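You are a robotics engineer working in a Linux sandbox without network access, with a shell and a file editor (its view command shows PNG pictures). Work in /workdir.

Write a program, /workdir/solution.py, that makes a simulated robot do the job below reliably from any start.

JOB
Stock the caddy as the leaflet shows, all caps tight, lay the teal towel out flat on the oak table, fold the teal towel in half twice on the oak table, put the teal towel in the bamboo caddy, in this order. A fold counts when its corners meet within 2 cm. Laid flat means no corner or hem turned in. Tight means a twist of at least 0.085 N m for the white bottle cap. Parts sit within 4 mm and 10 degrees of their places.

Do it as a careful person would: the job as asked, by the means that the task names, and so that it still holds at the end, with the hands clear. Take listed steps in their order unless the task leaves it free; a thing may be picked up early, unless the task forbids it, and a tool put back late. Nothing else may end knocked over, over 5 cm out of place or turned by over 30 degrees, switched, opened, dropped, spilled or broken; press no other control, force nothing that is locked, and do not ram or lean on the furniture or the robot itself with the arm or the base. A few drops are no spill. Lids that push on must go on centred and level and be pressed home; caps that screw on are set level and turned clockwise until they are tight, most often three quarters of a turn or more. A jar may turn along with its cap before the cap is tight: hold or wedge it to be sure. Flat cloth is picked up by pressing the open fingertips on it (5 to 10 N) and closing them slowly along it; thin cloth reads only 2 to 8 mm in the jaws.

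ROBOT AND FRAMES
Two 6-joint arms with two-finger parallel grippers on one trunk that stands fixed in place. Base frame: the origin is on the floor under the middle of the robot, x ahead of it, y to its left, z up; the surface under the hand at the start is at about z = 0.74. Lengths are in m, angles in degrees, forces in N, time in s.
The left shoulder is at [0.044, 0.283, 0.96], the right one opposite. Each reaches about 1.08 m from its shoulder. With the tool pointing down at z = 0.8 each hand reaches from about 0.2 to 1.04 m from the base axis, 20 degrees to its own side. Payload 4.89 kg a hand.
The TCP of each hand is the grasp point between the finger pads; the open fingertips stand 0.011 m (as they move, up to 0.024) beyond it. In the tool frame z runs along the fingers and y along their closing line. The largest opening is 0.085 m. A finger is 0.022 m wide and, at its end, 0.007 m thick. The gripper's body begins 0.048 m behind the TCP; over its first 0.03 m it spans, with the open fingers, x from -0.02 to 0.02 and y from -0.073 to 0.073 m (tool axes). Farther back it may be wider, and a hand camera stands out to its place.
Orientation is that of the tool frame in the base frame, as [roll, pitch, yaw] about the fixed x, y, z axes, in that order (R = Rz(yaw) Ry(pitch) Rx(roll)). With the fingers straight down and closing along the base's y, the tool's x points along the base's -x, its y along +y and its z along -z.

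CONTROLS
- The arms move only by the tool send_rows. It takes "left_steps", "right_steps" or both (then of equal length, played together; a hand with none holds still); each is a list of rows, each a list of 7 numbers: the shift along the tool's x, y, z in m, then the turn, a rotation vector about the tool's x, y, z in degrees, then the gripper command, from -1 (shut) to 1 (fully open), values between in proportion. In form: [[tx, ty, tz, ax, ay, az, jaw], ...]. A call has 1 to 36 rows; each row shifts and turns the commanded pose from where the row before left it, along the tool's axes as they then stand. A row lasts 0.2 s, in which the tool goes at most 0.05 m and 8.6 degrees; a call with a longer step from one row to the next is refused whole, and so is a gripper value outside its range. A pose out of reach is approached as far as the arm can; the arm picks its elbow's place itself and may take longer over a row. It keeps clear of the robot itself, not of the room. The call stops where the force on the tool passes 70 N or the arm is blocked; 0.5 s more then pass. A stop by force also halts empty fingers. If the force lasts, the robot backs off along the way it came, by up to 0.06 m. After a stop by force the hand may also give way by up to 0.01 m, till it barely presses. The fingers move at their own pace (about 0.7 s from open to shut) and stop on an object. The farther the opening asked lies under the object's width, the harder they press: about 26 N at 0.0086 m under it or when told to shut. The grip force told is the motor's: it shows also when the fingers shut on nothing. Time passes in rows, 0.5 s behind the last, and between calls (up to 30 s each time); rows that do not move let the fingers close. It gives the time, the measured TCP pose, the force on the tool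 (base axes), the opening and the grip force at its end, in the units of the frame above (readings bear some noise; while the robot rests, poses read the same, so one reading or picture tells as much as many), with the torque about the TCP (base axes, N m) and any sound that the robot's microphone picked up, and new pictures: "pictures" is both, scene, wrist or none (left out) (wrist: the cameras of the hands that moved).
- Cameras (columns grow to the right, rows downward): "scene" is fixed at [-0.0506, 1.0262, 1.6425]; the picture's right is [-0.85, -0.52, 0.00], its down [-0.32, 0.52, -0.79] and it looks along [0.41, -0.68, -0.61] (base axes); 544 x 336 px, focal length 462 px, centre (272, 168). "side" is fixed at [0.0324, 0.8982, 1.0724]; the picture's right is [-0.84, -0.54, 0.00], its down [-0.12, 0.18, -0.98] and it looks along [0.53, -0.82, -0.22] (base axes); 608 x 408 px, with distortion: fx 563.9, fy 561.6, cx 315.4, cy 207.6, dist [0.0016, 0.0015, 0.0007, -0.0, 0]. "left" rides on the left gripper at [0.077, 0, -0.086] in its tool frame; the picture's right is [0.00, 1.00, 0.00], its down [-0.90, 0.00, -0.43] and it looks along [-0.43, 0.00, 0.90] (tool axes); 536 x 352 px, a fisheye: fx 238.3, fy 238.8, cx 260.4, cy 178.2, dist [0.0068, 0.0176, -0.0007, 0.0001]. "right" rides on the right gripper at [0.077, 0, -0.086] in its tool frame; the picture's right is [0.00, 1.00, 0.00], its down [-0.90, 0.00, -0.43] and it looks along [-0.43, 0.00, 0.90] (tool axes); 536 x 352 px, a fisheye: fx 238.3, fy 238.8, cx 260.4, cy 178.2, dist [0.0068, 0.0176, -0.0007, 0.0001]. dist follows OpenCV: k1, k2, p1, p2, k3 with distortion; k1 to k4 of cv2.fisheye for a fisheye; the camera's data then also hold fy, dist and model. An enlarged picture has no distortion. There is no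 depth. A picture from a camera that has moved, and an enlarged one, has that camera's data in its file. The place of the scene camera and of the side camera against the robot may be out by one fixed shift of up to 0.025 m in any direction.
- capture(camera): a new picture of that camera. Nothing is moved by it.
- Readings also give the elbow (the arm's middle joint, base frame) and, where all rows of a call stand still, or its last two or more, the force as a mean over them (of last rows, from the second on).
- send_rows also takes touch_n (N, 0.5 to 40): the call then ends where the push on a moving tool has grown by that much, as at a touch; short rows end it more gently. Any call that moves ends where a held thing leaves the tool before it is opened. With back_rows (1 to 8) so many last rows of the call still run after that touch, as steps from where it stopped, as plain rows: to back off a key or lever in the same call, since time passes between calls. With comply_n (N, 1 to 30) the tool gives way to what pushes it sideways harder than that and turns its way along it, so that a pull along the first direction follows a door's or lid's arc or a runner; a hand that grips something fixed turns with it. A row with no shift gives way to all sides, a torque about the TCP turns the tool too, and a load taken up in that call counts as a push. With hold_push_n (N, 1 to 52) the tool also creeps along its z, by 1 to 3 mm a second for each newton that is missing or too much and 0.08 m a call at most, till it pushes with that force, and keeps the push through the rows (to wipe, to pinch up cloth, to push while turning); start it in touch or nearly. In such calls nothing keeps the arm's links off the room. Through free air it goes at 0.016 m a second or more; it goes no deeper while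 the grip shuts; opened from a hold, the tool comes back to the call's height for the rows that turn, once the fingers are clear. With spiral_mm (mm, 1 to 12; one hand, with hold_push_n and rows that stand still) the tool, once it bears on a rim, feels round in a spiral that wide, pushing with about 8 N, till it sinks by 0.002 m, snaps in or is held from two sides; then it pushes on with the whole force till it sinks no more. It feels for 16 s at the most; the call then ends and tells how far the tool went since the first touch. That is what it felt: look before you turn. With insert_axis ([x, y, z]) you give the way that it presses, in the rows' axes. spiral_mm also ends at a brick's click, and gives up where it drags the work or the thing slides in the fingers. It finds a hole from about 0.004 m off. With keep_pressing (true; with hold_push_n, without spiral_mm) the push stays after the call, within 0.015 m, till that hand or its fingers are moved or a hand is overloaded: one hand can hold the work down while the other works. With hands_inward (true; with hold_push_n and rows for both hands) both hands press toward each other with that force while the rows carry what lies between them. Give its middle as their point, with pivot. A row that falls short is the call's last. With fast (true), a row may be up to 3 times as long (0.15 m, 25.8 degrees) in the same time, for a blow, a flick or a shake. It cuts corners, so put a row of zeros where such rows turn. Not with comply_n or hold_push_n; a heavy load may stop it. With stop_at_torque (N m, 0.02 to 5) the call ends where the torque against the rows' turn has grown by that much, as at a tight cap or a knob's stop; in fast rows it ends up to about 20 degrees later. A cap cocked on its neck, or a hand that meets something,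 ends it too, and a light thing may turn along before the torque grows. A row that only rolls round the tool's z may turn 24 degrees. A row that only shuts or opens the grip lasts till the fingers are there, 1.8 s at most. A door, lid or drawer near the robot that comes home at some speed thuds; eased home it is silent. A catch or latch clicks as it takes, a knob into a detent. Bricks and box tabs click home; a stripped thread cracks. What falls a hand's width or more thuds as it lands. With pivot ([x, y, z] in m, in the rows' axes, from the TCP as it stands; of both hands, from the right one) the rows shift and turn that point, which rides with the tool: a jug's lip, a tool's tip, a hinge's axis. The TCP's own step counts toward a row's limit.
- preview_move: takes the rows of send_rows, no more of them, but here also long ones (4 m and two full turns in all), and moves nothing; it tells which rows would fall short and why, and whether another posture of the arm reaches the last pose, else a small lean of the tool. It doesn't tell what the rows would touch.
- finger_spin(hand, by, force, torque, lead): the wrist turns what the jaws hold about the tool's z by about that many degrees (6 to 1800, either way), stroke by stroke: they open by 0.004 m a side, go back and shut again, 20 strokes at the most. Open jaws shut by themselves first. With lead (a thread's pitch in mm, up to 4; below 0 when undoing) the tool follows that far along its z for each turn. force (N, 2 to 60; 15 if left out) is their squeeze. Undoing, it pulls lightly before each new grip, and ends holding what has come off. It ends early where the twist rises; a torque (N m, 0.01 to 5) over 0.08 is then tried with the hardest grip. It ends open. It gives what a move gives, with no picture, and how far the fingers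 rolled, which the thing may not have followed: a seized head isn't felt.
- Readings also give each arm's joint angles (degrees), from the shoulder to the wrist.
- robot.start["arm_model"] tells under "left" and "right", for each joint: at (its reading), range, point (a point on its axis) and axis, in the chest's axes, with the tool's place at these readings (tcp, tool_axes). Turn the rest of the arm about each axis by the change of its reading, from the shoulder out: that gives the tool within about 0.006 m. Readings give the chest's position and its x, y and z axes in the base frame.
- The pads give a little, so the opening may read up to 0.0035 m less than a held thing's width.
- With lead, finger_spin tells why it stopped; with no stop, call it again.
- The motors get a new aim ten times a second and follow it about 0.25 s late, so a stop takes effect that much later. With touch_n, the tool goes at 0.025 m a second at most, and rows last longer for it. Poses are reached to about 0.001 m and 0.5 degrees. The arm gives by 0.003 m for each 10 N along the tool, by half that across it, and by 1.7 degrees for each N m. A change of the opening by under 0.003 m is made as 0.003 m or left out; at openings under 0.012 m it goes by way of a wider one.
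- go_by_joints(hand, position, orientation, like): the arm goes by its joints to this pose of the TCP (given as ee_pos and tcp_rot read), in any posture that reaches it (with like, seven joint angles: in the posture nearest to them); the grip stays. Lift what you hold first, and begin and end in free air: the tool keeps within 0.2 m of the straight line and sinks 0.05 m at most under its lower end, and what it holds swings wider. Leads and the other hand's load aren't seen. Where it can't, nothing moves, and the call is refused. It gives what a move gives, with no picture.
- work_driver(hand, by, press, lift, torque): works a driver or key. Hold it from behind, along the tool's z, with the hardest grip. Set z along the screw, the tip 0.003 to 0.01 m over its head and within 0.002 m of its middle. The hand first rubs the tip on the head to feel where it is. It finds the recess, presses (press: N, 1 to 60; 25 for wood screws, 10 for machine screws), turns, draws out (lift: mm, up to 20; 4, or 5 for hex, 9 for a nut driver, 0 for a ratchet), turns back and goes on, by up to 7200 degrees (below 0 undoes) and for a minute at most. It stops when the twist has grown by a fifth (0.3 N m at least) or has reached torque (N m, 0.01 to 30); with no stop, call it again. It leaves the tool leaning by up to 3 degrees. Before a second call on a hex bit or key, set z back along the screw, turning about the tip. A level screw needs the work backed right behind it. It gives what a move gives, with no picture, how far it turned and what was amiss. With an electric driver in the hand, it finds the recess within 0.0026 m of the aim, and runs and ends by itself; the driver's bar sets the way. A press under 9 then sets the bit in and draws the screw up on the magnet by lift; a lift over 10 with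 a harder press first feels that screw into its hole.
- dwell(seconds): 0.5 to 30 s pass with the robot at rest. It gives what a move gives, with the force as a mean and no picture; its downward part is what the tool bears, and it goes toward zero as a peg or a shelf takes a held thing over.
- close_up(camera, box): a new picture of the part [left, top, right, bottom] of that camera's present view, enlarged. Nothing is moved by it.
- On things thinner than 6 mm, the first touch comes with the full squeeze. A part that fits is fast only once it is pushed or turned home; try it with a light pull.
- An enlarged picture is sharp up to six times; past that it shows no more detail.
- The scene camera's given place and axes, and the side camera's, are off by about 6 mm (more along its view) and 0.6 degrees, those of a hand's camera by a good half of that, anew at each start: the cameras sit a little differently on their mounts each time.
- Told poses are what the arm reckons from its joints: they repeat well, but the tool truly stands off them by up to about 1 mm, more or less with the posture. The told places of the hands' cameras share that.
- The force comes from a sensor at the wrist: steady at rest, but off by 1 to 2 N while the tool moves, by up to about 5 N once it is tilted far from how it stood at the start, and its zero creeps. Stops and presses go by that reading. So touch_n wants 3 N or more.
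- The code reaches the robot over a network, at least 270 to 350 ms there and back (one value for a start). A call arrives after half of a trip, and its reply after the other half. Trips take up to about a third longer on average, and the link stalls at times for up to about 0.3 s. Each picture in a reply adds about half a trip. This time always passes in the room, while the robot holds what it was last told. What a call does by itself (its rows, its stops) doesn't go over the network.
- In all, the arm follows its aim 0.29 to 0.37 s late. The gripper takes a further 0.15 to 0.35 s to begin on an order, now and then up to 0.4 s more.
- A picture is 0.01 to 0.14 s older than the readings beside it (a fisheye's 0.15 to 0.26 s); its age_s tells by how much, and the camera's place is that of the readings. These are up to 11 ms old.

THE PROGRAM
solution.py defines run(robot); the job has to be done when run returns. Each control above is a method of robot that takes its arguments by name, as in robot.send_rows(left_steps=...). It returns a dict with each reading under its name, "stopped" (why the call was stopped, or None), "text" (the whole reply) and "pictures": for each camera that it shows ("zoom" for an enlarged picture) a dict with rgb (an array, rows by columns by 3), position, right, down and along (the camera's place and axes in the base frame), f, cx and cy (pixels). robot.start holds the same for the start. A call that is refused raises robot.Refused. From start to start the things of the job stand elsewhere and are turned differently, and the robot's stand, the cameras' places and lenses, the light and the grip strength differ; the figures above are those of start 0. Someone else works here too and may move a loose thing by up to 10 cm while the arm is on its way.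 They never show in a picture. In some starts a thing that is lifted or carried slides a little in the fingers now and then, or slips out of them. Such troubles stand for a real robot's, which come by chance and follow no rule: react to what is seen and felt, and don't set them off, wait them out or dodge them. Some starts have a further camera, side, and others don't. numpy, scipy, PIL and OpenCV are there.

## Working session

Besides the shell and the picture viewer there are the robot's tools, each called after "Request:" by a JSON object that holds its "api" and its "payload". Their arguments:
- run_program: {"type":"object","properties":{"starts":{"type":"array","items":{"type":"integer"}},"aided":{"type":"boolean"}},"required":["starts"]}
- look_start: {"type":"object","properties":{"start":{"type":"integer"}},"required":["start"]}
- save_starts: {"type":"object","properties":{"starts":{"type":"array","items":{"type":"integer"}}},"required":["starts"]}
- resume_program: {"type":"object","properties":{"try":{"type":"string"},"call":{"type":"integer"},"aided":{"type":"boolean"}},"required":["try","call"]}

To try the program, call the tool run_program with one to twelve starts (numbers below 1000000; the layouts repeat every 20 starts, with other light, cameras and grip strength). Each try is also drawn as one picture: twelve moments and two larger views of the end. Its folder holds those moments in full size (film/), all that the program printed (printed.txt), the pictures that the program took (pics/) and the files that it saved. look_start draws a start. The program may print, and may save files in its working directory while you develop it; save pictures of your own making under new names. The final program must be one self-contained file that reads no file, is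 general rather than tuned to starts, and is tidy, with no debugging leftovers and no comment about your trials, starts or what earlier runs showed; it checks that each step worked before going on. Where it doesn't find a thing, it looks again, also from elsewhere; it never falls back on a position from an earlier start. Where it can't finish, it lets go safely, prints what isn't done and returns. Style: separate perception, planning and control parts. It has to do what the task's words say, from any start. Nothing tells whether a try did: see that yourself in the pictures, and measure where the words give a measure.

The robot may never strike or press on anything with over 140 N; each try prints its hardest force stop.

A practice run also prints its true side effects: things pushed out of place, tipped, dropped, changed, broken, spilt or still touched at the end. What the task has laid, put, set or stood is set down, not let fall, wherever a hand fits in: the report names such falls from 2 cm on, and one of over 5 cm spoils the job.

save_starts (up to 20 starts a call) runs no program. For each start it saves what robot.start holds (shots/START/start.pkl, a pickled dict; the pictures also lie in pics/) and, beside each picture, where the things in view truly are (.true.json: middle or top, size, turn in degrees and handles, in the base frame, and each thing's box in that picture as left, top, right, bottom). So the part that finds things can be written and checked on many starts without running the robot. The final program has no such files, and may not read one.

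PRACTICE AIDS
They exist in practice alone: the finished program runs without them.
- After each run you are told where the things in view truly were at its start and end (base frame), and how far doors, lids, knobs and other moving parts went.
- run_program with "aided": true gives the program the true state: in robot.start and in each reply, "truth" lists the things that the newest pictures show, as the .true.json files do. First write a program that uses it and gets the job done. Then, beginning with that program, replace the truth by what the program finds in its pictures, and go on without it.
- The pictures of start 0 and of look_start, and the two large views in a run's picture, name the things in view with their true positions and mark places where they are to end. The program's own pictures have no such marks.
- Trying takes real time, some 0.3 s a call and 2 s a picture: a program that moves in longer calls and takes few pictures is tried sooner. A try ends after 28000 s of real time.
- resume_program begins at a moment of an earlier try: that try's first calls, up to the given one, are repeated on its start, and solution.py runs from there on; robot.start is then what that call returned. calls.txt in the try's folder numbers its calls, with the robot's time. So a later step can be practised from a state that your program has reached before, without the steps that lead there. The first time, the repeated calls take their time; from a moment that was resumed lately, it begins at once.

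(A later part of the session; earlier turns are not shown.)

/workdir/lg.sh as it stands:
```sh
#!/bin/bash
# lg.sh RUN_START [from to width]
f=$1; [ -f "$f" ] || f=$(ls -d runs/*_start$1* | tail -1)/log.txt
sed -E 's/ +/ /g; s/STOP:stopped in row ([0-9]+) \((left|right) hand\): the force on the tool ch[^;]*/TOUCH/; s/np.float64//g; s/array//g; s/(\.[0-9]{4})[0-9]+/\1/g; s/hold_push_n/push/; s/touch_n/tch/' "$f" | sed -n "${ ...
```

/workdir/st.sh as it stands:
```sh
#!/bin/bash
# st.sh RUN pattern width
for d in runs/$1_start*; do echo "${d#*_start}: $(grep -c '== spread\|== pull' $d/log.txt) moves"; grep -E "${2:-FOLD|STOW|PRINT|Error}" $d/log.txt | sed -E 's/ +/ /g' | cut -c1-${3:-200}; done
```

Request:
{"api": "run_program", "payload": {"starts": [30,25,22,23,26,28,31,35,36,38,24,20], "aided": true}}

```text
start 30: the program ran to its end; ended at 869 s after 364 calls; force stops 0; side effects: none; picture: runs/055_start30/film.png
truly, at the start (base frame, m): micellar water bottle middle [0.477, 0.394, 0.791], turned -102.0 degrees; cotton pad jar middle [0.715, -0.067, 0.773], turned -40.0 degrees; face brush middle [0.787, 0.24, 0.787], turned 161.0 degrees; white bottle cap middle [0.631, 0.264, 0.749], turned 10.0 degrees; bamboo jar lid middle [0.547, 0.319, 0.747], turned -6.0 degrees; brush cover middle [0.766, 0.176, 0.753], turned -117.0 degrees; teal towel middle [0.674, -0.472, 0.761], its own corners [[0.691, -0.409, 0.743], [0.708, -0.527, 0.743], [0.641, -0.582, 0.796], [0.631, -0.37, 0.743]], 35% lying open; oak table top [0.738, -0.02, 0.74], turned -90.0 degrees; bamboo caddy top [0.538, 0.125, 0.75], turned -90.0 degrees; bamboo caddy middle [0.578, 0.125, 0.756], turned -90.0 degrees; dust cover middle [0.703, 0.495, 0.745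], turned -90.0 degrees; purple colour pan middle [0.623, 0.495, 0.745], turned -90.0 degrees; orange colour pan middle [0.543, 0.495, 0.745], turned -90.0 degrees; leaflet middle [0.953, 0.094, 0.873], turned -93.0 degrees; dust cover middle [0.703, 0.57, 0.745], turned -90.0 degrees; pink colour pan middle [0.623, 0.57, 0.745], turned -90.0 degrees
truly, at the end (base frame, m): micellar water bottle middle [0.682, 0.192, 0.801], turned -74.0 degrees; cotton pad jar middle [0.684, 0.126, 0.783], turned -130.0 degrees; face brush middle [0.684, 0.055, 0.797], turned 161.0 degrees; white bottle cap middle [0.682, 0.192, 0.849], turned -145.0 degrees; bamboo jar lid middle [0.684, 0.126, 0.815], turned -98.0 degrees; brush cover middle [0.684, 0.055, 0.839], turned -147.0 degrees; teal towel middle [0.538, 0.129, 0.762], its own corners [[0.469, 0.21, 0.764], [0.473, 0.197, 0.771], [0.475, 0.196, 0.753], [0.469, 0.207, 0.758]], 27% lying open; oak table top [0.738, -0.02, 0.74], turned -90.0 degrees; bamboo caddy top [0.538, 0.125, 0.75], turned -90.0 degrees; dust cover middle [0.468, 0.495, 0.745], turned -90.0 degrees; orange colour pan middle [0.543, 0.495, 0.745], turned -90.0 degrees; dust cover middle [0.468, 0.57, 0.745], turned -90.0 degrees; red colour pan middle [0.543, 0.57, 0.745], turned -90.0 degrees; purple colour pan middle [0.623, 0.495, 0.745], turned -90.0 degrees; cream pot middle [0.508, -0.69, 0.785], turned -90.0 degrees; pink colour pan middle [0.623, 0.57, 0.745], turned -90.0 degrees
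setback: stopped in row 10 (left hand): the held thing left the tool; the commanded pose is now the measured one
done

start 25: the program ran to its end; ended at 521 s after 243 calls; force stops 0; side effects: none; picture: runs/055_start25/film.png
truly, at the start (base frame, m): micellar water bottle middle [0.377, 0.391, 0.791], turned 171.0 degrees; cotton pad jar middle [0.51, 0.424, 0.773], turned -108.0 degrees; face brush middle [0.613, 0.33, 0.787], turned -102.0 degrees; white bottle cap middle [0.5, 0.315, 0.749], turned 42.0 degrees; bamboo jar lid middle [0.664, -0.048, 0.747], turned -80.0 degrees; brush cover middle [0.683, 0.15, 0.753], turned -74.0 degrees; teal towel middle [0.605, -0.447, 0.759], its own corners [[0.627, -0.362, 0.743], [0.642, -0.499, 0.743], [0.638, -0.561, 0.76], [0.57, -0.37, 0.743]], 32% lying open; oak table top [0.638, -0.02, 0.74], turned -90.0 degrees; bamboo caddy top [0.438, 0.125, 0.75], turned -90.0 degrees; bamboo caddy middle [0.478, 0.125, 0.756], turned -90.0 degrees; dust cover middle [0.603, 0.495, 0.745], turned -90.0 degrees; leaflet middle [0.866, 0.135, 0.873], turned -88.0 degrees; purple colour pan middle [0.523, 0.495, 0.745], turned -90.0 degrees; orange colour pan middle [0.443, 0.495, 0.745], turned -90.0 degrees; dust cover middle [0.603, 0.57, 0.745], turned -90.0 degrees; pink colour pan middle [0.523, 0.57, 0.745], turned -90.0 degrees
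truly, at the end (base frame, m): micellar water bottle middle [0.585, 0.189, 0.801], turned 63.0 degrees; cotton pad jar middle [0.583, 0.125, 0.783], turned -47.0 degrees; face brush middle [0.584, 0.055, 0.797], turned -102.0 degrees; white bottle cap middle [0.585, 0.189, 0.849], turned -151.0 degrees; bamboo jar lid middle [0.583, 0.125, 0.815], turned -170.0 degrees; brush cover middle [0.584, 0.055, 0.839], turned -73.0 degrees; teal towel middle [0.437, 0.126, 0.762], its own corners [[0.369, 0.196, 0.753], [0.368, 0.194, 0.772], [0.367, 0.199, 0.764], [0.374, 0.202, 0.756]], 26% lying open; oak table top [0.638, -0.02, 0.74], turned -90.0 degrees; bamboo caddy top [0.438, 0.125, 0.75], turned -90.0 degrees; orange colour pan middle [0.443, 0.495, 0.745], turned -90.0 degrees; purple colour pan middle [0.523, 0.495, 0.745], turned -90.0 degrees; dust cover middle [0.368, 0.495, 0.745], turned -90.0 degrees; red colour pan middle [0.443, 0.57, 0.745], turned -90.0 degrees; pink colour pan middle [0.523, 0.57, 0.745], turned -90.0 degrees; dust cover middle [0.368, 0.57, 0.745], turned -90.0 degrees; dust cover middle [0.603, 0.495, 0.745], turned -90.0 degrees
done

start 22: the program ran to its end; ended at 577 s after 261 calls; force stops 0; side effects: none; picture: runs/055_start22/film.png
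truly, at the start (base frame, m): micellar water bottle middle [0.416, 0.35, 0.791], turned 89.0 degrees; cotton pad jar middle [0.379, 0.436, 0.773], turned -20.0 degrees; face brush middle [0.724, 0.352, 0.787], turned -5.0 degrees; white bottle cap middle [0.47, 0.431, 0.749], turned 93.0 degrees; bamboo jar lid middle [0.606, 0.446, 0.747], turned 156.0 degrees; brush cover middle [0.667, 0.223, 0.753], turned -99.0 degrees; teal towel middle [0.608, -0.428, 0.761], its own corners [[0.632, -0.336, 0.743], [0.667, -0.448, 0.743], [0.651, -0.488, 0.754], [0.537, -0.365, 0.743]], 34% lying open; oak table top [0.638, 0.03, 0.74], turned -90.0 degrees; bamboo caddy top [0.438, 0.175, 0.75], turned -90.0 degrees; leaflet middle [0.864, 0.184, 0.873], turned -90.0 degrees; bamboo caddy middle [0.478, 0.175, 0.756], turned -90.0 degrees; dust cover middle [0.603, 0.545, 0.745], turned -90.0 degrees; purple colour pan middle [0.523, 0.545, 0.745], turned -90.0 degrees; dust cover middle [0.603, 0.62, 0.745], turned -90.0 degrees; orange colour pan middle [0.443, 0.545, 0.745], turned -90.0 degrees; pink colour pan middle [0.523, 0.62, 0.745], turned -90.0 degrees
truly, at the end (base frame, m): micellar water bottle middle [0.585, 0.242, 0.801], turned 135.0 degrees; cotton pad jar middle [0.583, 0.175, 0.783], turned 107.0 degrees; face brush middle [0.584, 0.106, 0.797], turned -6.0 degrees; white bottle cap middle [0.585, 0.242, 0.849], turned -127.0 degrees; bamboo jar lid middle [0.583, 0.175, 0.815], turned -114.0 degrees; brush cover middle [0.584, 0.106, 0.839], turned -107.0 degrees; teal towel middle [0.436, 0.184, 0.762], its own corners [[0.366, 0.246, 0.772], [0.371, 0.26, 0.764], [0.368, 0.264, 0.755], [0.364, 0.249, 0.753]], 27% lying open; oak table top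 [0.638, 0.03, 0.74], turned -90.0 degrees; bamboo caddy top [0.438, 0.175, 0.75], turned -90.0 degrees; hair claw middle [0.518, -0.63, 0.792], turned -20.0 degrees; cream pot middle [0.408, -0.64, 0.785], turned -90.0 degrees; orange colour pan middle [0.443, 0.545, 0.745], turned -90.0 degrees; purple colour pan middle [0.523, 0.545, 0.745], turned -90.0 degrees; dust cover middle [0.368, 0.545, 0.745], turned -90.0 degrees; red colour pan middle [0.443, 0.62, 0.745], turned -90.0 degrees; dust cover middle [0.603, 0.545, 0.745], turned -90.0 degrees
done

start 23: the program ran to its end; ended at 600 s after 264 calls; force stops 0; side effects: none; picture: runs/055_start23/film.png
truly, at the start (base frame, m): micellar water bottle middle [0.475, 0.453, 0.791], turned 126.0 degrees; cotton pad jar middle [0.624, 0.426, 0.773], turned -106.0 degrees; face brush middle [0.73, 0.29, 0.787], turned -58.0 degrees; white bottle cap middle [0.554, 0.438, 0.749], turned 43.0 degrees; bamboo jar lid middle [0.716, 0.421, 0.747], turned -23.0 degrees; brush cover middle [0.73, 0.145, 0.753], turned -118.0 degrees; teal towel middle [0.629, -0.336, 0.759], its own corners [[0.657, -0.256, 0.743], [0.651, -0.38, 0.743], [0.59, -0.483, 0.765], [0.593, -0.241, 0.743]], 36% lying open; oak table top [0.688, 0.08, 0.74], turned -90.0 degrees; bamboo caddy top [0.488, 0.225, 0.75], turned -90.0 degrees; bamboo caddy middle [0.528, 0.225, 0.756], turned -90.0 degrees; leaflet middle [0.899, 0.211, 0.873], turned -89.0 degrees; dust cover middle [0.653, 0.595, 0.745], turned -90.0 degrees; purple colour pan middle [0.573, 0.595, 0.745], turned -90.0 degrees; orange colour pan middle [0.493, 0.595, 0.745], turned -90.0 degrees; dust cover middle [0.653, 0.67, 0.745],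 turned -90.0 degrees; pink colour pan middle [0.573, 0.67, 0.745], turned -90.0 degrees
truly, at the end (base frame, m): micellar water bottle middle [0.632, 0.292, 0.801], turned -48.0 degrees; cotton pad jar middle [0.633, 0.225, 0.783], turned -16.0 degrees; face brush middle [0.634, 0.155, 0.797], turned -58.0 degrees; white bottle cap middle [0.632, 0.292, 0.849], turned 139.0 degrees; bamboo jar lid middle [0.633, 0.225, 0.815], turned -112.0 degrees; brush cover middle [0.634, 0.155, 0.839], turned -155.0 degrees; teal towel middle [0.486, 0.222, 0.763], its own corners [[0.42, 0.303, 0.755], [0.419, 0.285, 0.753], [0.426, 0.291, 0.774], [0.42, 0.292, 0.77]], 27% lying open; oak table top [0.688, 0.08, 0.74], turned -90.0 degrees; bamboo caddy top [0.488, 0.225, 0.75], turned -90.0 degrees; cream pot middle [0.458, -0.59, 0.785], turned -90.0 degrees; hair claw middle [0.568, -0.58, 0.792], turned -20.0 degrees; folded blue shorts middle [0.519, -0.645, 0.764], turned -89.0 degrees; orange colour pan middle [0.493, 0.595, 0.745], turned -90.0 degrees; dust cover middle [0.418, 0.595, 0.745], turned -90.0 degrees; folded purple shorts middle [0.511, -0.648, 0.748], turned -91.0 degrees; bamboo caddy middle [0.528, 0.225, 0.756], turned -90.0 degrees
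done

start 26: the program ran to its end; ended at 553 s after 261 calls; force stops 0; side effects: none; picture: runs/055_start26/film.png
truly, at the start (base frame, m): micellar water bottle middle [0.606, 0.348, 0.791], turned -39.0 degrees; cotton pad jar middle [0.464, 0.365, 0.773], turned 171.0 degrees; face brush middle [0.625, 0.256, 0.787], turned 60.0 degrees; white bottle cap middle [0.576, 0.431, 0.749], turned -61.0 degrees; bamboo jar lid middle [0.339, 0.449, 0.747], turned 106.0 degrees; brush cover middle [0.624, 0.157, 0.753], turned -166.0 degrees; teal towel middle [0.564, -0.401, 0.76], its own corners [[0.588, -0.311, 0.745], [0.612, -0.447, 0.743], [0.567, -0.538, 0.784], [0.474, -0.309, 0.743]], 39% lying open; oak table top [0.588, 0.03, 0.74], turned -90.0 degrees; bamboo caddy top [0.388, 0.175, 0.75], turned -90.0 degrees; leaflet middle [0.784, 0.086, 0.873], turned -93.0 degrees; dust cover middle [0.553, 0.545, 0.745], turned -90.0 degrees; bamboo caddy middle [0.428, 0.175, 0.756], turned -90.0 degrees; purple colour pan middle [0.473, 0.545, 0.745], turned -90.0 degrees; dust cover middle [0.553, 0.62, 0.745], turned -90.0 degrees; orange colour pan middle [0.393, 0.545, 0.745], turned -90.0 degrees; pink colour pan middle [0.473, 0.62, 0.745], turned -90.0 degrees
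truly, at the end (base frame, m): micellar water bottle middle [0.534, 0.241, 0.801], turned -155.0 degrees; cotton pad jar middle [0.532, 0.175, 0.783], turned -99.0 degrees; face brush middle [0.533, 0.106, 0.797], turned 90.0 degrees; white bottle cap middle [0.534, 0.241, 0.849], turned 93.0 degrees; bamboo jar lid middle [0.532, 0.175, 0.815], turned 23.0 degrees; brush cover middle [0.533, 0.106, 0.839], turned 166.0 degrees; teal towel middle [0.39, 0.172, 0.763], its own corners [[0.329, 0.246, 0.771], [0.32, 0.244, 0.766], [0.318, 0.251, 0.754], [0.318, 0.229, 0.753]], 27% lying open; oak table top [0.588, 0.03, 0.74], turned -90.0 degrees; bamboo caddy top [0.388, 0.175, 0.75], turned -90.0 degrees; hair claw middle [0.468, -0.63, 0.792], turned -20.0 degrees; purple colour pan middle [0.473, 0.545, 0.745], turned -90.0 degrees; orange colour pan middle [0.393, 0.545, 0.745], turned -90.0 degrees; cream pot middle [0.358, -0.64, 0.785], turned -90.0 degrees; dust cover middle [0.553, 0.545, 0.745], turned -90.0 degrees; dust cover middle [0.318, 0.545, 0.745], turned -90.0 degrees; pink colour pan middle [0.473, 0.62, 0.745], turned -90.0 degrees
done

start 28: the program ran to its end; ended at 142 s after 71 calls; force stops 0; side effects: none; picture: runs/055_start28/film.png
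truly, at the start (base frame, m): micellar water bottle middle [0.634, 0.338, 0.791], turned 43.0 degrees; cotton pad jar middle [0.716, 0.218, 0.773], turned -112.0 degrees; face brush middle [0.566, 0.354, 0.787], turned 61.0 degrees; white bottle cap middle [0.673, 0.088, 0.749], turned 155.0 degrees; bamboo jar lid middle [0.491, 0.371, 0.747], turned -48.0 degrees; brush cover middle [0.411, 0.281, 0.753], turned 94.0 degrees; teal towel middle [0.562, -0.438, 0.76], its own corners [[0.58, -0.358, 0.747], [0.605, -0.484, 0.743], [0.553, -0.584, 0.775], [0.467, -0.343, 0.743]], 40% lying open; oak table top [0.638, -0.02, 0.74], turned -90.0 degrees; bamboo caddy top [0.438, 0.125, 0.75], turned -90.0 degrees; bamboo caddy middle [0.478, 0.125, 0.756], turned -90.0 degrees; leaflet middle [0.867, 0.12, 0.873], turned -90.0 degrees; dust cover middle [0.603, 0.495, 0.745], turned -90.0 degrees; purple colour pan middle [0.523, 0.495, 0.745], turned -90.0 degrees; yellow dish middle [0.673, -0.67, 0.751], turned -90.0 degrees; orange colour pan middle [0.443, 0.495, 0.745], turned -90.0 degrees; hair claw middle [0.518, -0.68, 0.792], turned -20.0 degrees
truly, at the end (base frame, m): micellar water bottle middle [0.634, 0.338, 0.791], turned 43.0 degrees; cotton pad jar middle [0.716, 0.218, 0.773], turned -112.0 degrees; face brush middle [0.57, 0.256, 0.772], turned 43.0 degrees; white bottle cap middle [0.673, 0.088, 0.749], turned 155.0 degrees; bamboo jar lid middle [0.491, 0.371, 0.747], turned -48.0 degrees; brush cover middle [0.411, 0.281, 0.753], turned 94.0 degrees; teal towel middle [0.562, -0.438, 0.76], its own corners [[0.58, -0.358, 0.747], [0.605, -0.484, 0.743], [0.553, -0.584, 0.775], [0.467, -0.343, 0.743]], 40% lying open; oak table top [0.638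, -0.02, 0.74], turned -90.0 degrees; bamboo caddy top [0.438, 0.125, 0.75], turned -90.0 degrees; orange colour pan middle [0.443, 0.495, 0.745], turned -90.0 degrees; purple colour pan middle [0.523, 0.495, 0.745], turned -90.0 degrees; dust cover middle [0.368, 0.495, 0.745], turned -90.0 degrees; red colour pan middle [0.443, 0.57, 0.745], turned -90.0 degrees; pink colour pan middle [0.523, 0.57, 0.745], turned -90.0 degrees; dust cover middle [0.368, 0.57, 0.745], turned -90.0 degrees; dust cover middle [0.603, 0.495, 0.745], turned -90.0 degrees
setback: stopped in row 6 (left hand): the held thing left the tool; the commanded pose is now the measured one
not done: stock the caddy; lay the towel flat, fold it twice and put it in the caddy (the brush was not found)
setback: the brush was not found

start 31: the program ran to its end; ended at 524 s after 236 calls; force stops 0; side effects: none; picture: runs/055_start31/film.png
truly, at the start (base frame, m): micellar water bottle middle [0.474, 0.37, 0.791], turned 86.0 degrees; cotton pad jar middle [0.372, 0.32, 0.773], turned -80.0 degrees; face brush middle [0.755, 0.228, 0.787], turned 85.0 degrees; white bottle cap middle [0.563, 0.289, 0.749], turned 32.0 degrees; bamboo jar lid middle [0.717, 0.29, 0.747], turned -88.0 degrees; brush cover middle [0.752, -0.005, 0.753], turned 151.0 degrees; teal towel middle [0.632, -0.411, 0.758], its own corners [[0.645, -0.332, 0.743], [0.68, -0.452, 0.742], [0.623, -0.578, 0.744], [0.536, -0.317, 0.743]], 41% lying open; oak table top [0.688, -0.02, 0.74], turned -90.0 degrees; bamboo caddy top [0.488, 0.125, 0.75], turned -90.0 degrees; bamboo caddy middle [0.528, 0.125, 0.756], turned -90.0 degrees; purple colour pan middle [0.573, 0.495, 0.745], turned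 -90.0 degrees; dust cover middle [0.653, 0.495, 0.745], turned -90.0 degrees; leaflet middle [0.916, 0.097, 0.873], turned -90.0 degrees; orange colour pan middle [0.493, 0.495, 0.745], turned -90.0 degrees; dust cover middle [0.418, 0.495, 0.745], turned -90.0 degrees; pink colour pan middle [0.573, 0.57, 0.745], turned -90.0 degrees
truly, at the end (base frame, m): micellar water bottle middle [0.635, 0.191, 0.801], turned 155.0 degrees; cotton pad jar middle [0.633, 0.126, 0.783], turned -169.0 degrees; face brush middle [0.634, 0.055, 0.797], turned 84.0 degrees; white bottle cap middle [0.635, 0.191, 0.849], turned -163.0 degrees; bamboo jar lid middle [0.633, 0.126, 0.815], turned -178.0 degrees; brush cover middle [0.634, 0.055, 0.839], turned 151.0 degrees; teal towel middle [0.484, 0.132, 0.762], its own corners [[0.417, 0.196, 0.753], [0.417, 0.199, 0.77], [0.408, 0.199, 0.765], [0.418, 0.211, 0.76]], 27% lying open; oak table top [0.688, -0.02, 0.74], turned -90.0 degrees; bamboo caddy top [0.488, 0.125, 0.75], turned -90.0 degrees; orange colour pan middle [0.493, 0.495, 0.745], turned -90.0 degrees; dust cover middle [0.418, 0.495, 0.745], turned -90.0 degrees; purple colour pan middle [0.573, 0.495, 0.745], turned -90.0 degrees; red colour pan middle [0.493, 0.57, 0.745], turned -90.0 degrees; dust cover middle [0.418, 0.57, 0.745], turned -90.0 degrees; cream pot middle [0.458, -0.69, 0.785], turned -90.0 degrees; pink colour pan middle [0.573, 0.57, 0.745], turned -90.0 degrees
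done

start 35: the program ran to its end; ended at 522 s after 247 calls; force stops 0; side effects: none; picture: runs/055_start35/film.png
truly, at the start (base frame, m): micellar water bottle middle [0.344, 0.355, 0.791], turned 87.0 degrees; cotton pad jar middle [0.586, 0.43, 0.773], turned 80.0 degrees; face brush middle [0.656, 0.234, 0.787], turned 137.0 degrees; white bottle cap middle [0.465, 0.397, 0.749], turned 44.0 degrees; bamboo jar lid middle [0.653, 0.322, 0.747], turned 17.0 degrees; brush cover middle [0.582, 0.327, 0.753], turned -1.0 degrees; teal towel middle [0.551, -0.411, 0.761], its own corners [[0.591, -0.33, 0.743], [0.6, -0.451, 0.743], [0.568, -0.542, 0.792], [0.451, -0.325, 0.743]], 36% lying open; oak table top [0.588, 0.03, 0.74], turned -90.0 degrees; bamboo caddy top [0.388, 0.175, 0.75], turned -90.0 degrees; bamboo caddy middle [0.428, 0.175, 0.756], turned -90.0 degrees; leaflet middle [0.811, 0.18, 0.873], turned -92.0 degrees; purple colour pan middle [0.473, 0.545, 0.745], turned -90.0 degrees; dust cover middle [0.553, 0.545, 0.745], turned -90.0 degrees; orange colour pan middle [0.393, 0.545, 0.745], turned -90.0 degrees; hair claw middle [0.468, -0.63, 0.792], turned -20.0 degrees
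truly, at the end (base frame, m): micellar water bottle middle [0.532, 0.242, 0.801], turned 160.0 degrees; cotton pad jar middle [0.532, 0.175, 0.783], turned -10.0 degrees; face brush middle [0.534, 0.105, 0.797], turned 137.0 degrees; white bottle cap middle [0.532, 0.242, 0.849], turned -146.0 degrees; bamboo jar lid middle [0.532, 0.175, 0.815], turned -74.0 degrees; brush cover middle [0.534, 0.105, 0.839], turned -24.0 degrees; teal towel middle [0.386, 0.181, 0.762], its own corners [[0.32, 0.244, 0.753], [0.317, 0.247, 0.771], [0.316, 0.262, 0.764], [0.319, 0.256, 0.759]], 27% lying open; oak table top [0.588, 0.03, 0.74], turned -90.0 degrees; bamboo caddy top [0.388, 0.175, 0.75], turned -90.0 degrees; hair claw middle [0.468, -0.63, 0.792], turned -20.0 degrees; purple colour pan middle [0.473, 0.545, 0.745], turned -90.0 degrees; orange colour pan middle [0.393, 0.545, 0.745], turned -90.0 degrees; cream pot middle [0.358, -0.64, 0.785], turned -90.0 degrees; dust cover middle [0.553, 0.545, 0.745], turned -90.0 degrees; dust cover middle [0.318, 0.545, 0.745], turned -90.0 degrees; pink colour pan middle [0.473, 0.62, 0.745], turned -90.0 degrees
done

start 36: the program ran to its end; ended at 524 s after 242 calls; force stops 0; side effects: none; picture: runs/055_start36/film.png
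truly, at the start (base frame, m): micellar water bottle middle [0.365, 0.393, 0.791], turned -43.0 degrees; cotton pad jar middle [0.574, 0.368, 0.773], turned 98.0 degrees; face brush middle [0.553, 0.283, 0.787], turned -174.0 degrees; white bottle cap middle [0.444, 0.284, 0.749], turned 5.0 degrees; bamboo jar lid middle [0.628, 0.152, 0.747], turned 105.0 degrees; brush cover middle [0.468, 0.335, 0.753], turned -158.0 degrees; teal towel middle [0.568, -0.451, 0.758], its own corners [[0.582, -0.362, 0.743], [0.615, -0.49, 0.742], [0.572, -0.587, 0.782], [0.477, -0.356, 0.743]], 39% lying open; oak table top [0.588, -0.02, 0.74], turned -90.0 degrees; bamboo caddy top [0.388, 0.125, 0.75], turned -90.0 degrees; bamboo caddy middle [0.428, 0.125, 0.756], turned -90.0 degrees; leaflet middle [0.811, 0.065, 0.873], turned -92.0 degrees; dust cover middle [0.553, 0.495, 0.745], turned -90.0 degrees; purple colour pan middle [0.473, 0.495, 0.745], turned -90.0 degrees
truly, at the end (base frame, m): micellar water bottle middle [0.534, 0.19, 0.801], turned 13.0 degrees; cotton pad jar middle [0.534, 0.126, 0.783], turned 8.0 degrees; face brush middle [0.532, 0.056, 0.797], turned -173.0 degrees; white bottle cap middle [0.534, 0.19, 0.849], turned 162.0 degrees; bamboo jar lid middle [0.534, 0.126, 0.815], turned 0.0 degrees; brush cover middle [0.532, 0.056, 0.839], turned 174.0 degrees; teal towel middle [0.386, 0.128, 0.762], its own corners [[0.319, 0.195, 0.753], [0.317, 0.196, 0.77], [0.317, 0.209, 0.764], [0.321, 0.204, 0.759]], 27% lying open; oak table top [0.588, -0.02, 0.74], turned -90.0 degrees; bamboo caddy top [0.388, 0.125, 0.75], turned -90.0 degrees; purple colour pan middle [0.473, 0.495, 0.745], turned -90.0 degrees; orange colour pan middle [0.393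, 0.495, 0.745], turned -90.0 degrees; dust cover middle [0.553, 0.495, 0.745], turned -90.0 degrees; pink colour pan middle [0.473, 0.57, 0.745], turned -90.0 degrees; dust cover middle [0.318, 0.495, 0.745], turned -90.0 degrees; red colour pan middle [0.393, 0.57, 0.745], turned -90.0 degrees; hair claw middle [0.468, -0.68, 0.792], turned -20.0 degrees
done

start 38: the program ran to its end; ended at 170 s after 87 calls; force stops 0; side effects: none; picture: runs/055_start38/film.png
truly, at the start (base frame, m): micellar water bottle middle [0.407, 0.377, 0.791], turned -91.0 degrees; cotton pad jar middle [0.54, 0.512, 0.773], turned -172.0 degrees; face brush middle [0.66, 0.055, 0.787], turned 75.0 degrees; white bottle cap middle [0.328, 0.431, 0.749], turned 76.0 degrees; bamboo jar lid middle [0.534, 0.404, 0.747], turned -107.0 degrees; brush cover middle [0.661, 0.369, 0.753], turned -18.0 degrees; teal towel middle [0.627, -0.331, 0.759], its own corners [[0.651, -0.245, 0.743], [0.668, -0.375, 0.743], [0.604, -0.476, 0.776], [0.591, -0.246, 0.743]], 36% lying open; oak table top [0.638, 0.08, 0.74], turned -90.0 degrees; bamboo caddy top [0.438, 0.225, 0.75], turned -90.0 degrees; leaflet middle [0.864, 0.228, 0.873], turned -90.0 degrees; bamboo caddy middle [0.478, 0.225, 0.756], turned -90.0 degrees; dust cover middle [0.603, 0.595, 0.745], turned -90.0 degrees; purple colour pan middle [0.523, 0.595, 0.745], turned -90.0 degrees; hair claw middle [0.518, -0.58, 0.792], turned -20.0 degrees
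truly, at the end (base frame, m): micellar water bottle middle [0.407, 0.377, 0.791], turned -91.0 degrees; cotton pad jar middle [0.545, 0.458, 0.78], turned -160.0 degrees; face brush middle [0.583, 0.156, 0.797], turned 75.0 degrees; white bottle cap middle [0.328, 0.431, 0.749], turned 76.0 degrees; bamboo jar lid middle [0.533, 0.402, 0.747], turned -108.0 degrees; brush cover middle [0.661, 0.369, 0.753], turned -18.0 degrees; teal towel middle [0.627, -0.331, 0.759], its own corners [[0.651, -0.245, 0.743], [0.668, -0.375, 0.743], [0.604, -0.476, 0.776], [0.591, -0.246, 0.743]], 36% lying open; oak table top [0.638, 0.08, 0.74], turned -90.0 degrees; bamboo caddy top [0.438, 0.225, 0.75], turned -90.0 degrees; hair claw middle [0.518, -0.58, 0.792], turned -20.0 degrees; cream pot middle [0.408, -0.59, 0.785], turned -90.0 degrees; folded blue shorts middle [0.469, -0.645, 0.764], turned -89.0 degrees; folded purple shorts middle [0.461, -0.648, 0.748], turned -91.0 degrees; orange colour pan middle [0.443, 0.595, 0.745], turned -90.0 degrees; purple colour pan middle [0.523, 0.595, 0.745], turned -90.0 degrees; bamboo caddy middle [0.478, 0.225, 0.756], turned -90.0 degrees
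setback: stopped in row 7 (left hand): the held thing left the tool; the commanded pose is now the measured one
not done: stock the caddy; lay the towel flat, fold it twice and put it in the caddy (the jar was not found)
setback: the jar was not found

start 24: the program ran to its end; ended at 702 s after 306 calls; force stops 0; side effects: none; picture: runs/055_start24/film.png
truly, at the start (base frame, m): micellar water bottle middle [0.486, 0.394, 0.791], turned 164.0 degrees; cotton pad jar middle [0.496, 0.274, 0.773], turned -118.0 degrees; face brush middle [0.57, 0.281, 0.787], turned 118.0 degrees; white bottle cap middle [0.371, 0.276, 0.749], turned 45.0 degrees; bamboo jar lid middle [0.586, 0.38, 0.747], turned -142.0 degrees; brush cover middle [0.674, 0.131, 0.753], turned -154.0 degrees; teal towel middle [0.573, -0.402, 0.759], its own corners [[0.589, -0.326, 0.743], [0.619, -0.45, 0.743], [0.557, -0.569, 0.745], [0.522, -0.328, 0.743]], 40% lying open; oak table top [0.638, -0.02, 0.74], turned -90.0 degrees; bamboo caddy top [0.5, 0.017, 0.75], turned -6.0 degrees; leaflet middle [0.844, 0.08, 0.873], turned -86.0 degrees; dust cover middle [0.603, 0.495, 0.745], turned -90.0 degrees; bamboo caddy middle [0.505, 0.057, 0.756], turned -6.0 degrees; purple colour pan middle [0.523, 0.495, 0.745], turned -90.0 degrees; dust cover middle [0.603, 0.57, 0.745], turned -90.0 degrees; orange colour pan middle [0.443, 0.495, 0.745], turned -90.0 degrees; pink colour pan middle [0.523, 0.57, 0.745], turned -90.0 degrees
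truly, at the end (base frame, m): micellar water bottle middle [0.451, 0.168, 0.801], turned 85.0 degrees; cotton pad jar middle [0.514, 0.162, 0.783], turned -123.0 degrees; face brush middle [0.585, 0.155, 0.797], turned 112.0 degrees; white bottle cap middle [0.451, 0.168, 0.849], turned 145.0 degrees; bamboo jar lid middle [0.514, 0.162, 0.815], turned -145.0 degrees; brush cover middle [0.585, 0.155, 0.839], turned 171.0 degrees; teal towel middle [0.498, 0.018, 0.762], its own corners [[0.426, -0.036, 0.776], [0.413, -0.036, 0.772], [0.408, -0.039, 0.754], [0.423, -0.041, 0.753]], 28% lying open; oak table top [0.638, -0.02, 0.74], turned -90.0 degrees; bamboo caddy top [0.501, 0.017, 0.75], turned -6.0 degrees; orange colour pan middle [0.443, 0.495, 0.745], turned -90.0 degrees; purple colour pan middle [0.523, 0.495, 0.745], turned -90.0 degrees; dust cover middle [0.368, 0.495, 0.745], turned -90.0 degrees; red colour pan middle [0.443, 0.57, 0.745], turned -90.0 degrees; pink colour pan middle [0.523, 0.57, 0.745], turned -90.0 degrees; dust cover middle [0.603, 0.495, 0.745], turned -90.0 degrees; hair claw middle [0.518, -0.68, 0.792], turned -20.0 degrees
done

start 20: the program ran to its end; ended at 763 s after 323 calls; force stops 0; side effects: none; picture: runs/055_start20/film.png
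truly, at the start (base frame, m): micellar water bottle middle [0.655, 0.315, 0.791], turned -21.0 degrees; cotton pad jar middle [0.704, 0.429, 0.773], turned -92.0 degrees; face brush middle [0.652, 0.24, 0.787], turned -131.0 degrees; white bottle cap middle [0.651, 0.1, 0.749], turned -39.0 degrees; bamboo jar lid middle [0.537, 0.36, 0.747], turned -105.0 degrees; brush cover middle [0.341, 0.321, 0.753], turned -180.0 degrees; teal towel middle [0.502, -0.344, 0.758], its own corners [[0.534, -0.282, 0.743], [0.533, -0.4, 0.743], [0.441, -0.49, 0.743], [0.466, -0.247, 0.743]], 40% lying open; oak table top [0.588, 0.03, 0.74], turned -90.0 degrees; bamboo caddy top [0.388, 0.175, 0.75], turned -90.0 degrees; leaflet middle [0.807, 0.152, 0.873], turned -89.0 degrees; dust cover middle [0.553, 0.545, 0.745], turned -90.0 degrees; bamboo caddy middle [0.428, 0.175, 0.756], turned -90.0 degrees; purple colour pan middle [0.473, 0.545, 0.745], turned -90.0 degrees; dust cover middle [0.553, 0.62, 0.745], turned -90.0 degrees; leaflet middle [0.727, 0.71, 0.873], turned -90.0 degrees
truly, at the end (base frame, m): micellar water bottle middle [0.533, 0.242, 0.801], turned -135.0 degrees; cotton pad jar middle [0.534, 0.174, 0.783], turned -62.0 degrees; face brush middle [0.533, 0.104, 0.797], turned 172.0 degrees; white bottle cap middle [0.533, 0.242, 0.849], turned 88.0 degrees; bamboo jar lid middle [0.534, 0.174, 0.815], turned -12.0 degrees; brush cover middle [0.533, 0.104, 0.839], turned 98.0 degrees; teal towel middle [0.385, 0.177, 0.762], its own corners [[0.319, 0.249, 0.753], [0.316, 0.245, 0.77], [0.322, 0.257, 0.763], [0.317, 0.253, 0.759]], 26% lying open; oak table top [0.588, 0.03, 0.74], turned -90.0 degrees; bamboo caddy top [0.388, 0.175, 0.75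], turned -90.0 degrees; hair claw middle [0.468, -0.63, 0.792], turned -20.0 degrees; purple colour pan middle [0.473, 0.545, 0.745], turned -90.0 degrees; orange colour pan middle [0.393, 0.545, 0.745], turned -90.0 degrees; cream pot middle [0.358, -0.64, 0.785], turned -90.0 degrees; dust cover middle [0.553, 0.545, 0.745], turned -90.0 degrees; dust cover middle [0.318, 0.545, 0.745], turned -90.0 degrees; pink colour pan middle [0.473, 0.62, 0.745], turned -90.0 degrees
setback: the first fold is not neat
done
```

```bash
cd /workdir; ./st.sh 055 'FOLD|STOW|PRINT|LAYERS . False|CLEAR' 125 | sed 's/ array//'
```

```text
20: 5 moves
 FOLDLEAN 45
 FOLD1 L [13,20,-1] R [-5,23,9] box [145,316,143,301] f0.99 r0.013 NO
PRINT setback: the first fold is not neat
 FOLDLEAN 45
 FOLD1 L [2,8,5] R [4,5,6] box [144,302,144,298] f1.00 r0.012 ok
 FOLD2 spread 14/19 [[2,8,5],[3,9,11],[-4,-3,18]] box [146,155,144,147] f0.99 r0.012 ok
 STOW spread 13/18 [[-2,4,6],[3,8,10],[-3,-4,17]] box [151,154,143,142] f0.99 r0.010 ok mid [-1,-1]
PRINT done
 CLEAR 0.007 (301, 'right',([ 0.48 , -0.001, 0.831]))
22: 3 moves
 FOLDLEAN 45
 FOLD1 L [13,17,-1] R [-1,16,6] box [146,314,142,301] f0.99 r0.013 ok
 FOLD2 spread 21/21 [[12,18,-1],[14,12,7],[12,8,15]] box [152,155,150,146] f0.98 r0.013 ok
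 STOW spread 18/25 [[4,15,2],[7,11,11],[2,-3,19]] box [154,159,150,146] f0.98 r0.012 ok mid [0,9]
PRINT done
 CLEAR 0.015 (239, 'right',([ 0.519, -0.006, 0.83 ]))
23: 3 moves
 FOLDLEAN 45
 FOLD1 L [15,18,-2] R [-9,19,3] box [145,313,142,301] f0.99 r0.009 ok
 FOLD2 spread 27/31 [[15,19,-2],[15,10,13],[24,11,15]] box [157,148,147,149] f0.98 r0.009 ok
 STOW spread 18/23 [[0,18,2],[1,7,17],[7,6,21]] box [153,150,142,153] f0.99 r0.013 ok mid [2,-2]
PRINT done
 CLEAR 0.008 (242, 'right',([0.572, 0.049, 0.83 ]))
24: 6 moves
 FOLDLEAN 20
 FOLD1 L [6,20,4] R [-8,21,3] box [140,314,148,300] f0.99 r0.009 ok
 FOLD2 spread 20/26 [[6,19,1],[4,11,17],[13,13,19]] box [141,152,145,147] f0.99 r0.009 ok
 STOW spread 18/29 [[-1,15,1],[3,11,19],[6,-2,23]] box [150,159,139,149] f0.98 r0.011 ok mid [1,5]
PRINT done
 CLEAR 0.035 (172, 'left',([0.449, 0.169, 0.918]))
25: 2 moves
 FOLDLEAN 45
 FOLD1 L [4,9,4] R [-2,9,6] box [142,307,150,299] f0.99 r0.010 ok
 FOLD2 spread 10/21 [[4,9,4],[4,7,11],[3,4,20]] box [137,148,147,143] f1.00 r0.010 ok
 STOW spread 10/19 [[5,6,3],[-2,3,11],[-1,-2,19]] box [143,148,142,142] f1.00 r0.010 ok mid [-1,-4]
PRINT done
 CLEAR 0.026 (219, 'right',([ 0.508, -0.121, 0.785]))
26: 2 moves
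 FOLDLEAN 40
 FOLD1 L [5,18,2] R [-14,18,1] box [139,314,149,302] f0.99 r0.010 ok
 FOLD2 spread 26/33 [[4,19,2],[7,15,14],[16,21,19]] box [144,150,146,142] f0.99 r0.010 ok
 STOW spread 22/27 [[0,22,1],[2,15,13],[11,17,18]] box [145,155,143,140] f0.99 r0.009 ok mid [3,-2]
PRINT done
 CLEAR 0.000 (224, 'left',([0.515, 0.005, 0.783]))
28: 0 moves
PRINT setback: stopped in row 6 (left hand): the held thing left the tool; the commanded pose is now the measured one
PRINT not done: stock the caddy; lay the towel flat, fold it twice and put it in the caddy (the brush was not found)
PRINT setback: the brush was not found
 CLEAR 1.000 None
30: 9 moves
PRINT setback: stopped in row 10 (left hand): the held thing left the tool; the commanded pose is now the measured one
 FOLDLEAN 25
 FOLD1 L [-11,8,4] R [-4,5,4] box [148,304,148,298] f1.00 r0.008 ok
 FOLD2 spread 14/20 [[-11,8,4],[-7,8,13],[-6,-1,19]] box [141,152,145,148] f0.99 r0.009 ok
 STOW spread 15/19 [[-6,11,5],[-6,14,11],[-2,1,18]] box [146,157,140,147] f1.00 r0.011 ok mid [0,3]
PRINT done
 CLEAR 0.030 (326, 'left',([ 0.675, -0.089, 0.782]))
31: 2 moves
 FOLDLEAN 35
 FOLD1 L [-6,11,8] R [-7,7,6] box [147,306,148,298] f1.00 r0.011 ok
 FOLD2 spread 14/19 [[-7,10,5],[-7,12,10],[-6,7,17]] box [143,146,146,145] f0.99 r0.012 ok
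 STOW spread 16/17 [[1,15,7],[-9,3,12],[0,3,17]] box [146,151,141,146] f0.99 r0.011 ok mid [-5,5]
PRINT done
 CLEAR 0.035 (161, 'left',([0.632, 0.191, 0.918]))
35: 2 moves
 FOLDLEAN 45
 FOLD1 L [-7,10,10] R [-6,7,6] box [148,307,149,298] f1.00 r0.011 ok
 FOLD2 spread 14/20 [[-7,11,5],[-11,9,11],[-9,4,17]] box [145,146,146,149] f1.00 r0.013 ok
 STOW spread 18/21 [[-1,12,6],[-4,18,11],[-3,3,18]] box [146,159,142,145] f1.00 r0.011 ok mid [-1,4]
PRINT done
 CLEAR 0.036 (173, 'left',([0.532, 0.242, 0.918]))
36: 2 moves
 FOLDLEAN 45
 FOLD1 L [-5,10,10] R [0,5,6] box [149,306,146,296] f0.99 r0.009 ok
 FOLD2 spread 13/20 [[-4,10,5],[-10,8,11],[-11,1,17]] box [147,150,145,149] f0.99 r0.011 ok
 STOW spread 14/18 [[2,9,6],[-2,14,11],[-2,1,17]] box [148,157,142,143] f0.99 r0.014 ok mid [-2,1]
PRINT done
 CLEAR 0.011 (220, 'right',([ 0.472, -0.044, 0.831]))
38: 0 moves
PRINT setback: stopped in row 7 (left hand): the held thing left the tool; the commanded pose is now the measured one
PRINT not done: stock the caddy; lay the towel flat, fold it twice and put it in the caddy (the jar was not found)
PRINT setback: the jar was not found
 CLEAR 1.000 None
```

```bash
cd /workdir && for d in runs/055_*; do echo ${d#*_start} $(grep -E "TWIST|CAPREL" $d/log.txt | awk '/CAPREL/{printf "%s/%s ",$2,$3} /TWIST/{printf "[%s %s] ",$2,$3}') $(grep "torque=0.15" $d/log.txt | grep -oE " g[0-9.]+" | head -1) $(grep SLIDE $d/log.txt | awk '$3>0'| sed -E 's/ +/ /g'); done; for s in 28 38; do ./lg.sh runs/055_start$s/log.txt 1 999 150 | grep -B12 -A3 "PRINT setback: stopped"; done
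```

```text
20 -122.0/-118.0 [0 False] -131.0/-138.0 -131.0/-138.0 [15 True] -135.0/-137.0 g32.1
22 137.0/114.0 [0 True] 135.0/98.0 g25.7
23 -46.0/-153.0 [0 False] -48.0/-162.0 -48.0/-162.0 [15 True] -48.0/-173.0 g38.7
24 91.0/79.0 [0 True] 85.0/60.0 g36.8
25 64.0/158.0 [0 True] 63.0/146.0 g29.6
26 -137.0/-96.0 [0 False] -155.0/-102.0 -155.0/-102.0 [15 True] -155.0/-112.0 g22.6
28
30 -52.0/-57.0 [0 False] -74.0/-71.0 -74.0/-71.0 [15 True] -74.0/-71.0 g22.9
31 162.0/58.0 [0 True] 155.0/42.0 g29.3
35 170.0/66.0 [0 False] 159.0/55.0 159.0/55.0 [15 True] 160.0/54.0 g24.0
36 18.0/161.0 [0 True] 13.0/149.0 g29.7
38
26 t57 l [0.5661 0.3548 0.9201] y0 F[0.1, -0.8, -0.5] T0.01 w0.0492 g0.1 
27 look left
 PART brush [0.5665 0.3546 0.74 ] moved 0.0000 err [0.5 0.6] like 0.7892
28 t59 l [0.5665 0.3547 0.8703] y0 F[-0.3, 0.6, -0.1] T0.01 w0.0492 g0.1 
29 look left
 PART brush [0.5664 0.3547 0.74 ] moved 0.0001 err [0.4 0.7] like 0.6132
30 t64 l [0.5666 0.3541 0.7998] y0 F[0.3, 0.1, 0.0] T0.0 w0.0492 g0.1 tch=5 
31 t66 l [0.5666 0.3542 0.7996] y0 F[0.0, 0.5, -0.2] T0.01 w0.0248 g20.1 
32 look left
 CARRY 0.790
33 t68 l [0.5658 0.3547 0.8502] y0 F[0.3, 0.1, -1.2] T-0.02 w0.0248 g20.2 
34 t70 l [0.575 0.1887 0.8496] y0 F[-0.1, 0.2, -0.4] T0.0 w0.0 g17.4 STOP:stopped in row 6 (left hand): the held thing left the tool; the commanded po
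PRINT setback: stopped in row 6 (left hand): the held thing left the tool; the commanded pose is now the measured one
== recover
35 t72 l [0.5751 0.1888 0.8496] y0 F[0.0, 0.2, -0.5] T0.0 w0.02 g0.1 
36 t73 l [0.5744 0.189 0.9298] y0 F[-0.1, 0.4, -0.9] T-0.02 w0.02 g0.2 
42 t85 l [0.5411 0.5132 0.9199] y-15 F[0.5, -0.4, 0.1] T-0.01 w0.0799 g0.1 
43 look left
 PART jar [0.5405 0.5122 0.74 ] moved 0.0007 err [0.5 0.2] like 0.7927
44 t87 l [0.5405 0.5119 0.8424] y-15 F[0.0, -0.3, 0.4] T0.01 w0.0799 g0.0 
45 look left
 PART jar [0.5405 0.5118 0.74 ] moved 0.0005 err [ 0.5 -0.2] like 0.8277
46 t91 l [0.541 0.5122 0.7949] y-15 F[-0.1, -0.1, 0.5] T0.02 w0.0799 g0.0 tch=5 
47 t93 l [0.5409 0.5121 0.7952] y-15 F[-0.1, -0.3, 0.5] T0.02 w0.0558 g39.7 
48 look left
 CARRY 0.790
49 t95 l [0.5399 0.5127 0.8445] y-15 F[-0.2, -0.1, -1.5] T0.0 w0.0551 g37.5 
50 t97 l [0.561 0.3731 0.8454] y36 F[-0.1, 0.3, 0.8] T-0.02 w0.0 g0.0 STOP:stopped in row 7 (left hand): the held thing left the tool; the commanded p
PRINT setback: stopped in row 7 (left hand): the held thing left the tool; the commanded pose is now the measured one
== recover
51 t99 l [0.561 0.3731 0.8455] y36 F[0.0, 0.4, 0.7] T-0.01 w0.0201 g0.0 
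52 t100 l [0.5606 0.3734 0.9298] y36 F[0.0, 0.3, -0.4] T0.0 w0.0201 g0.0 
```

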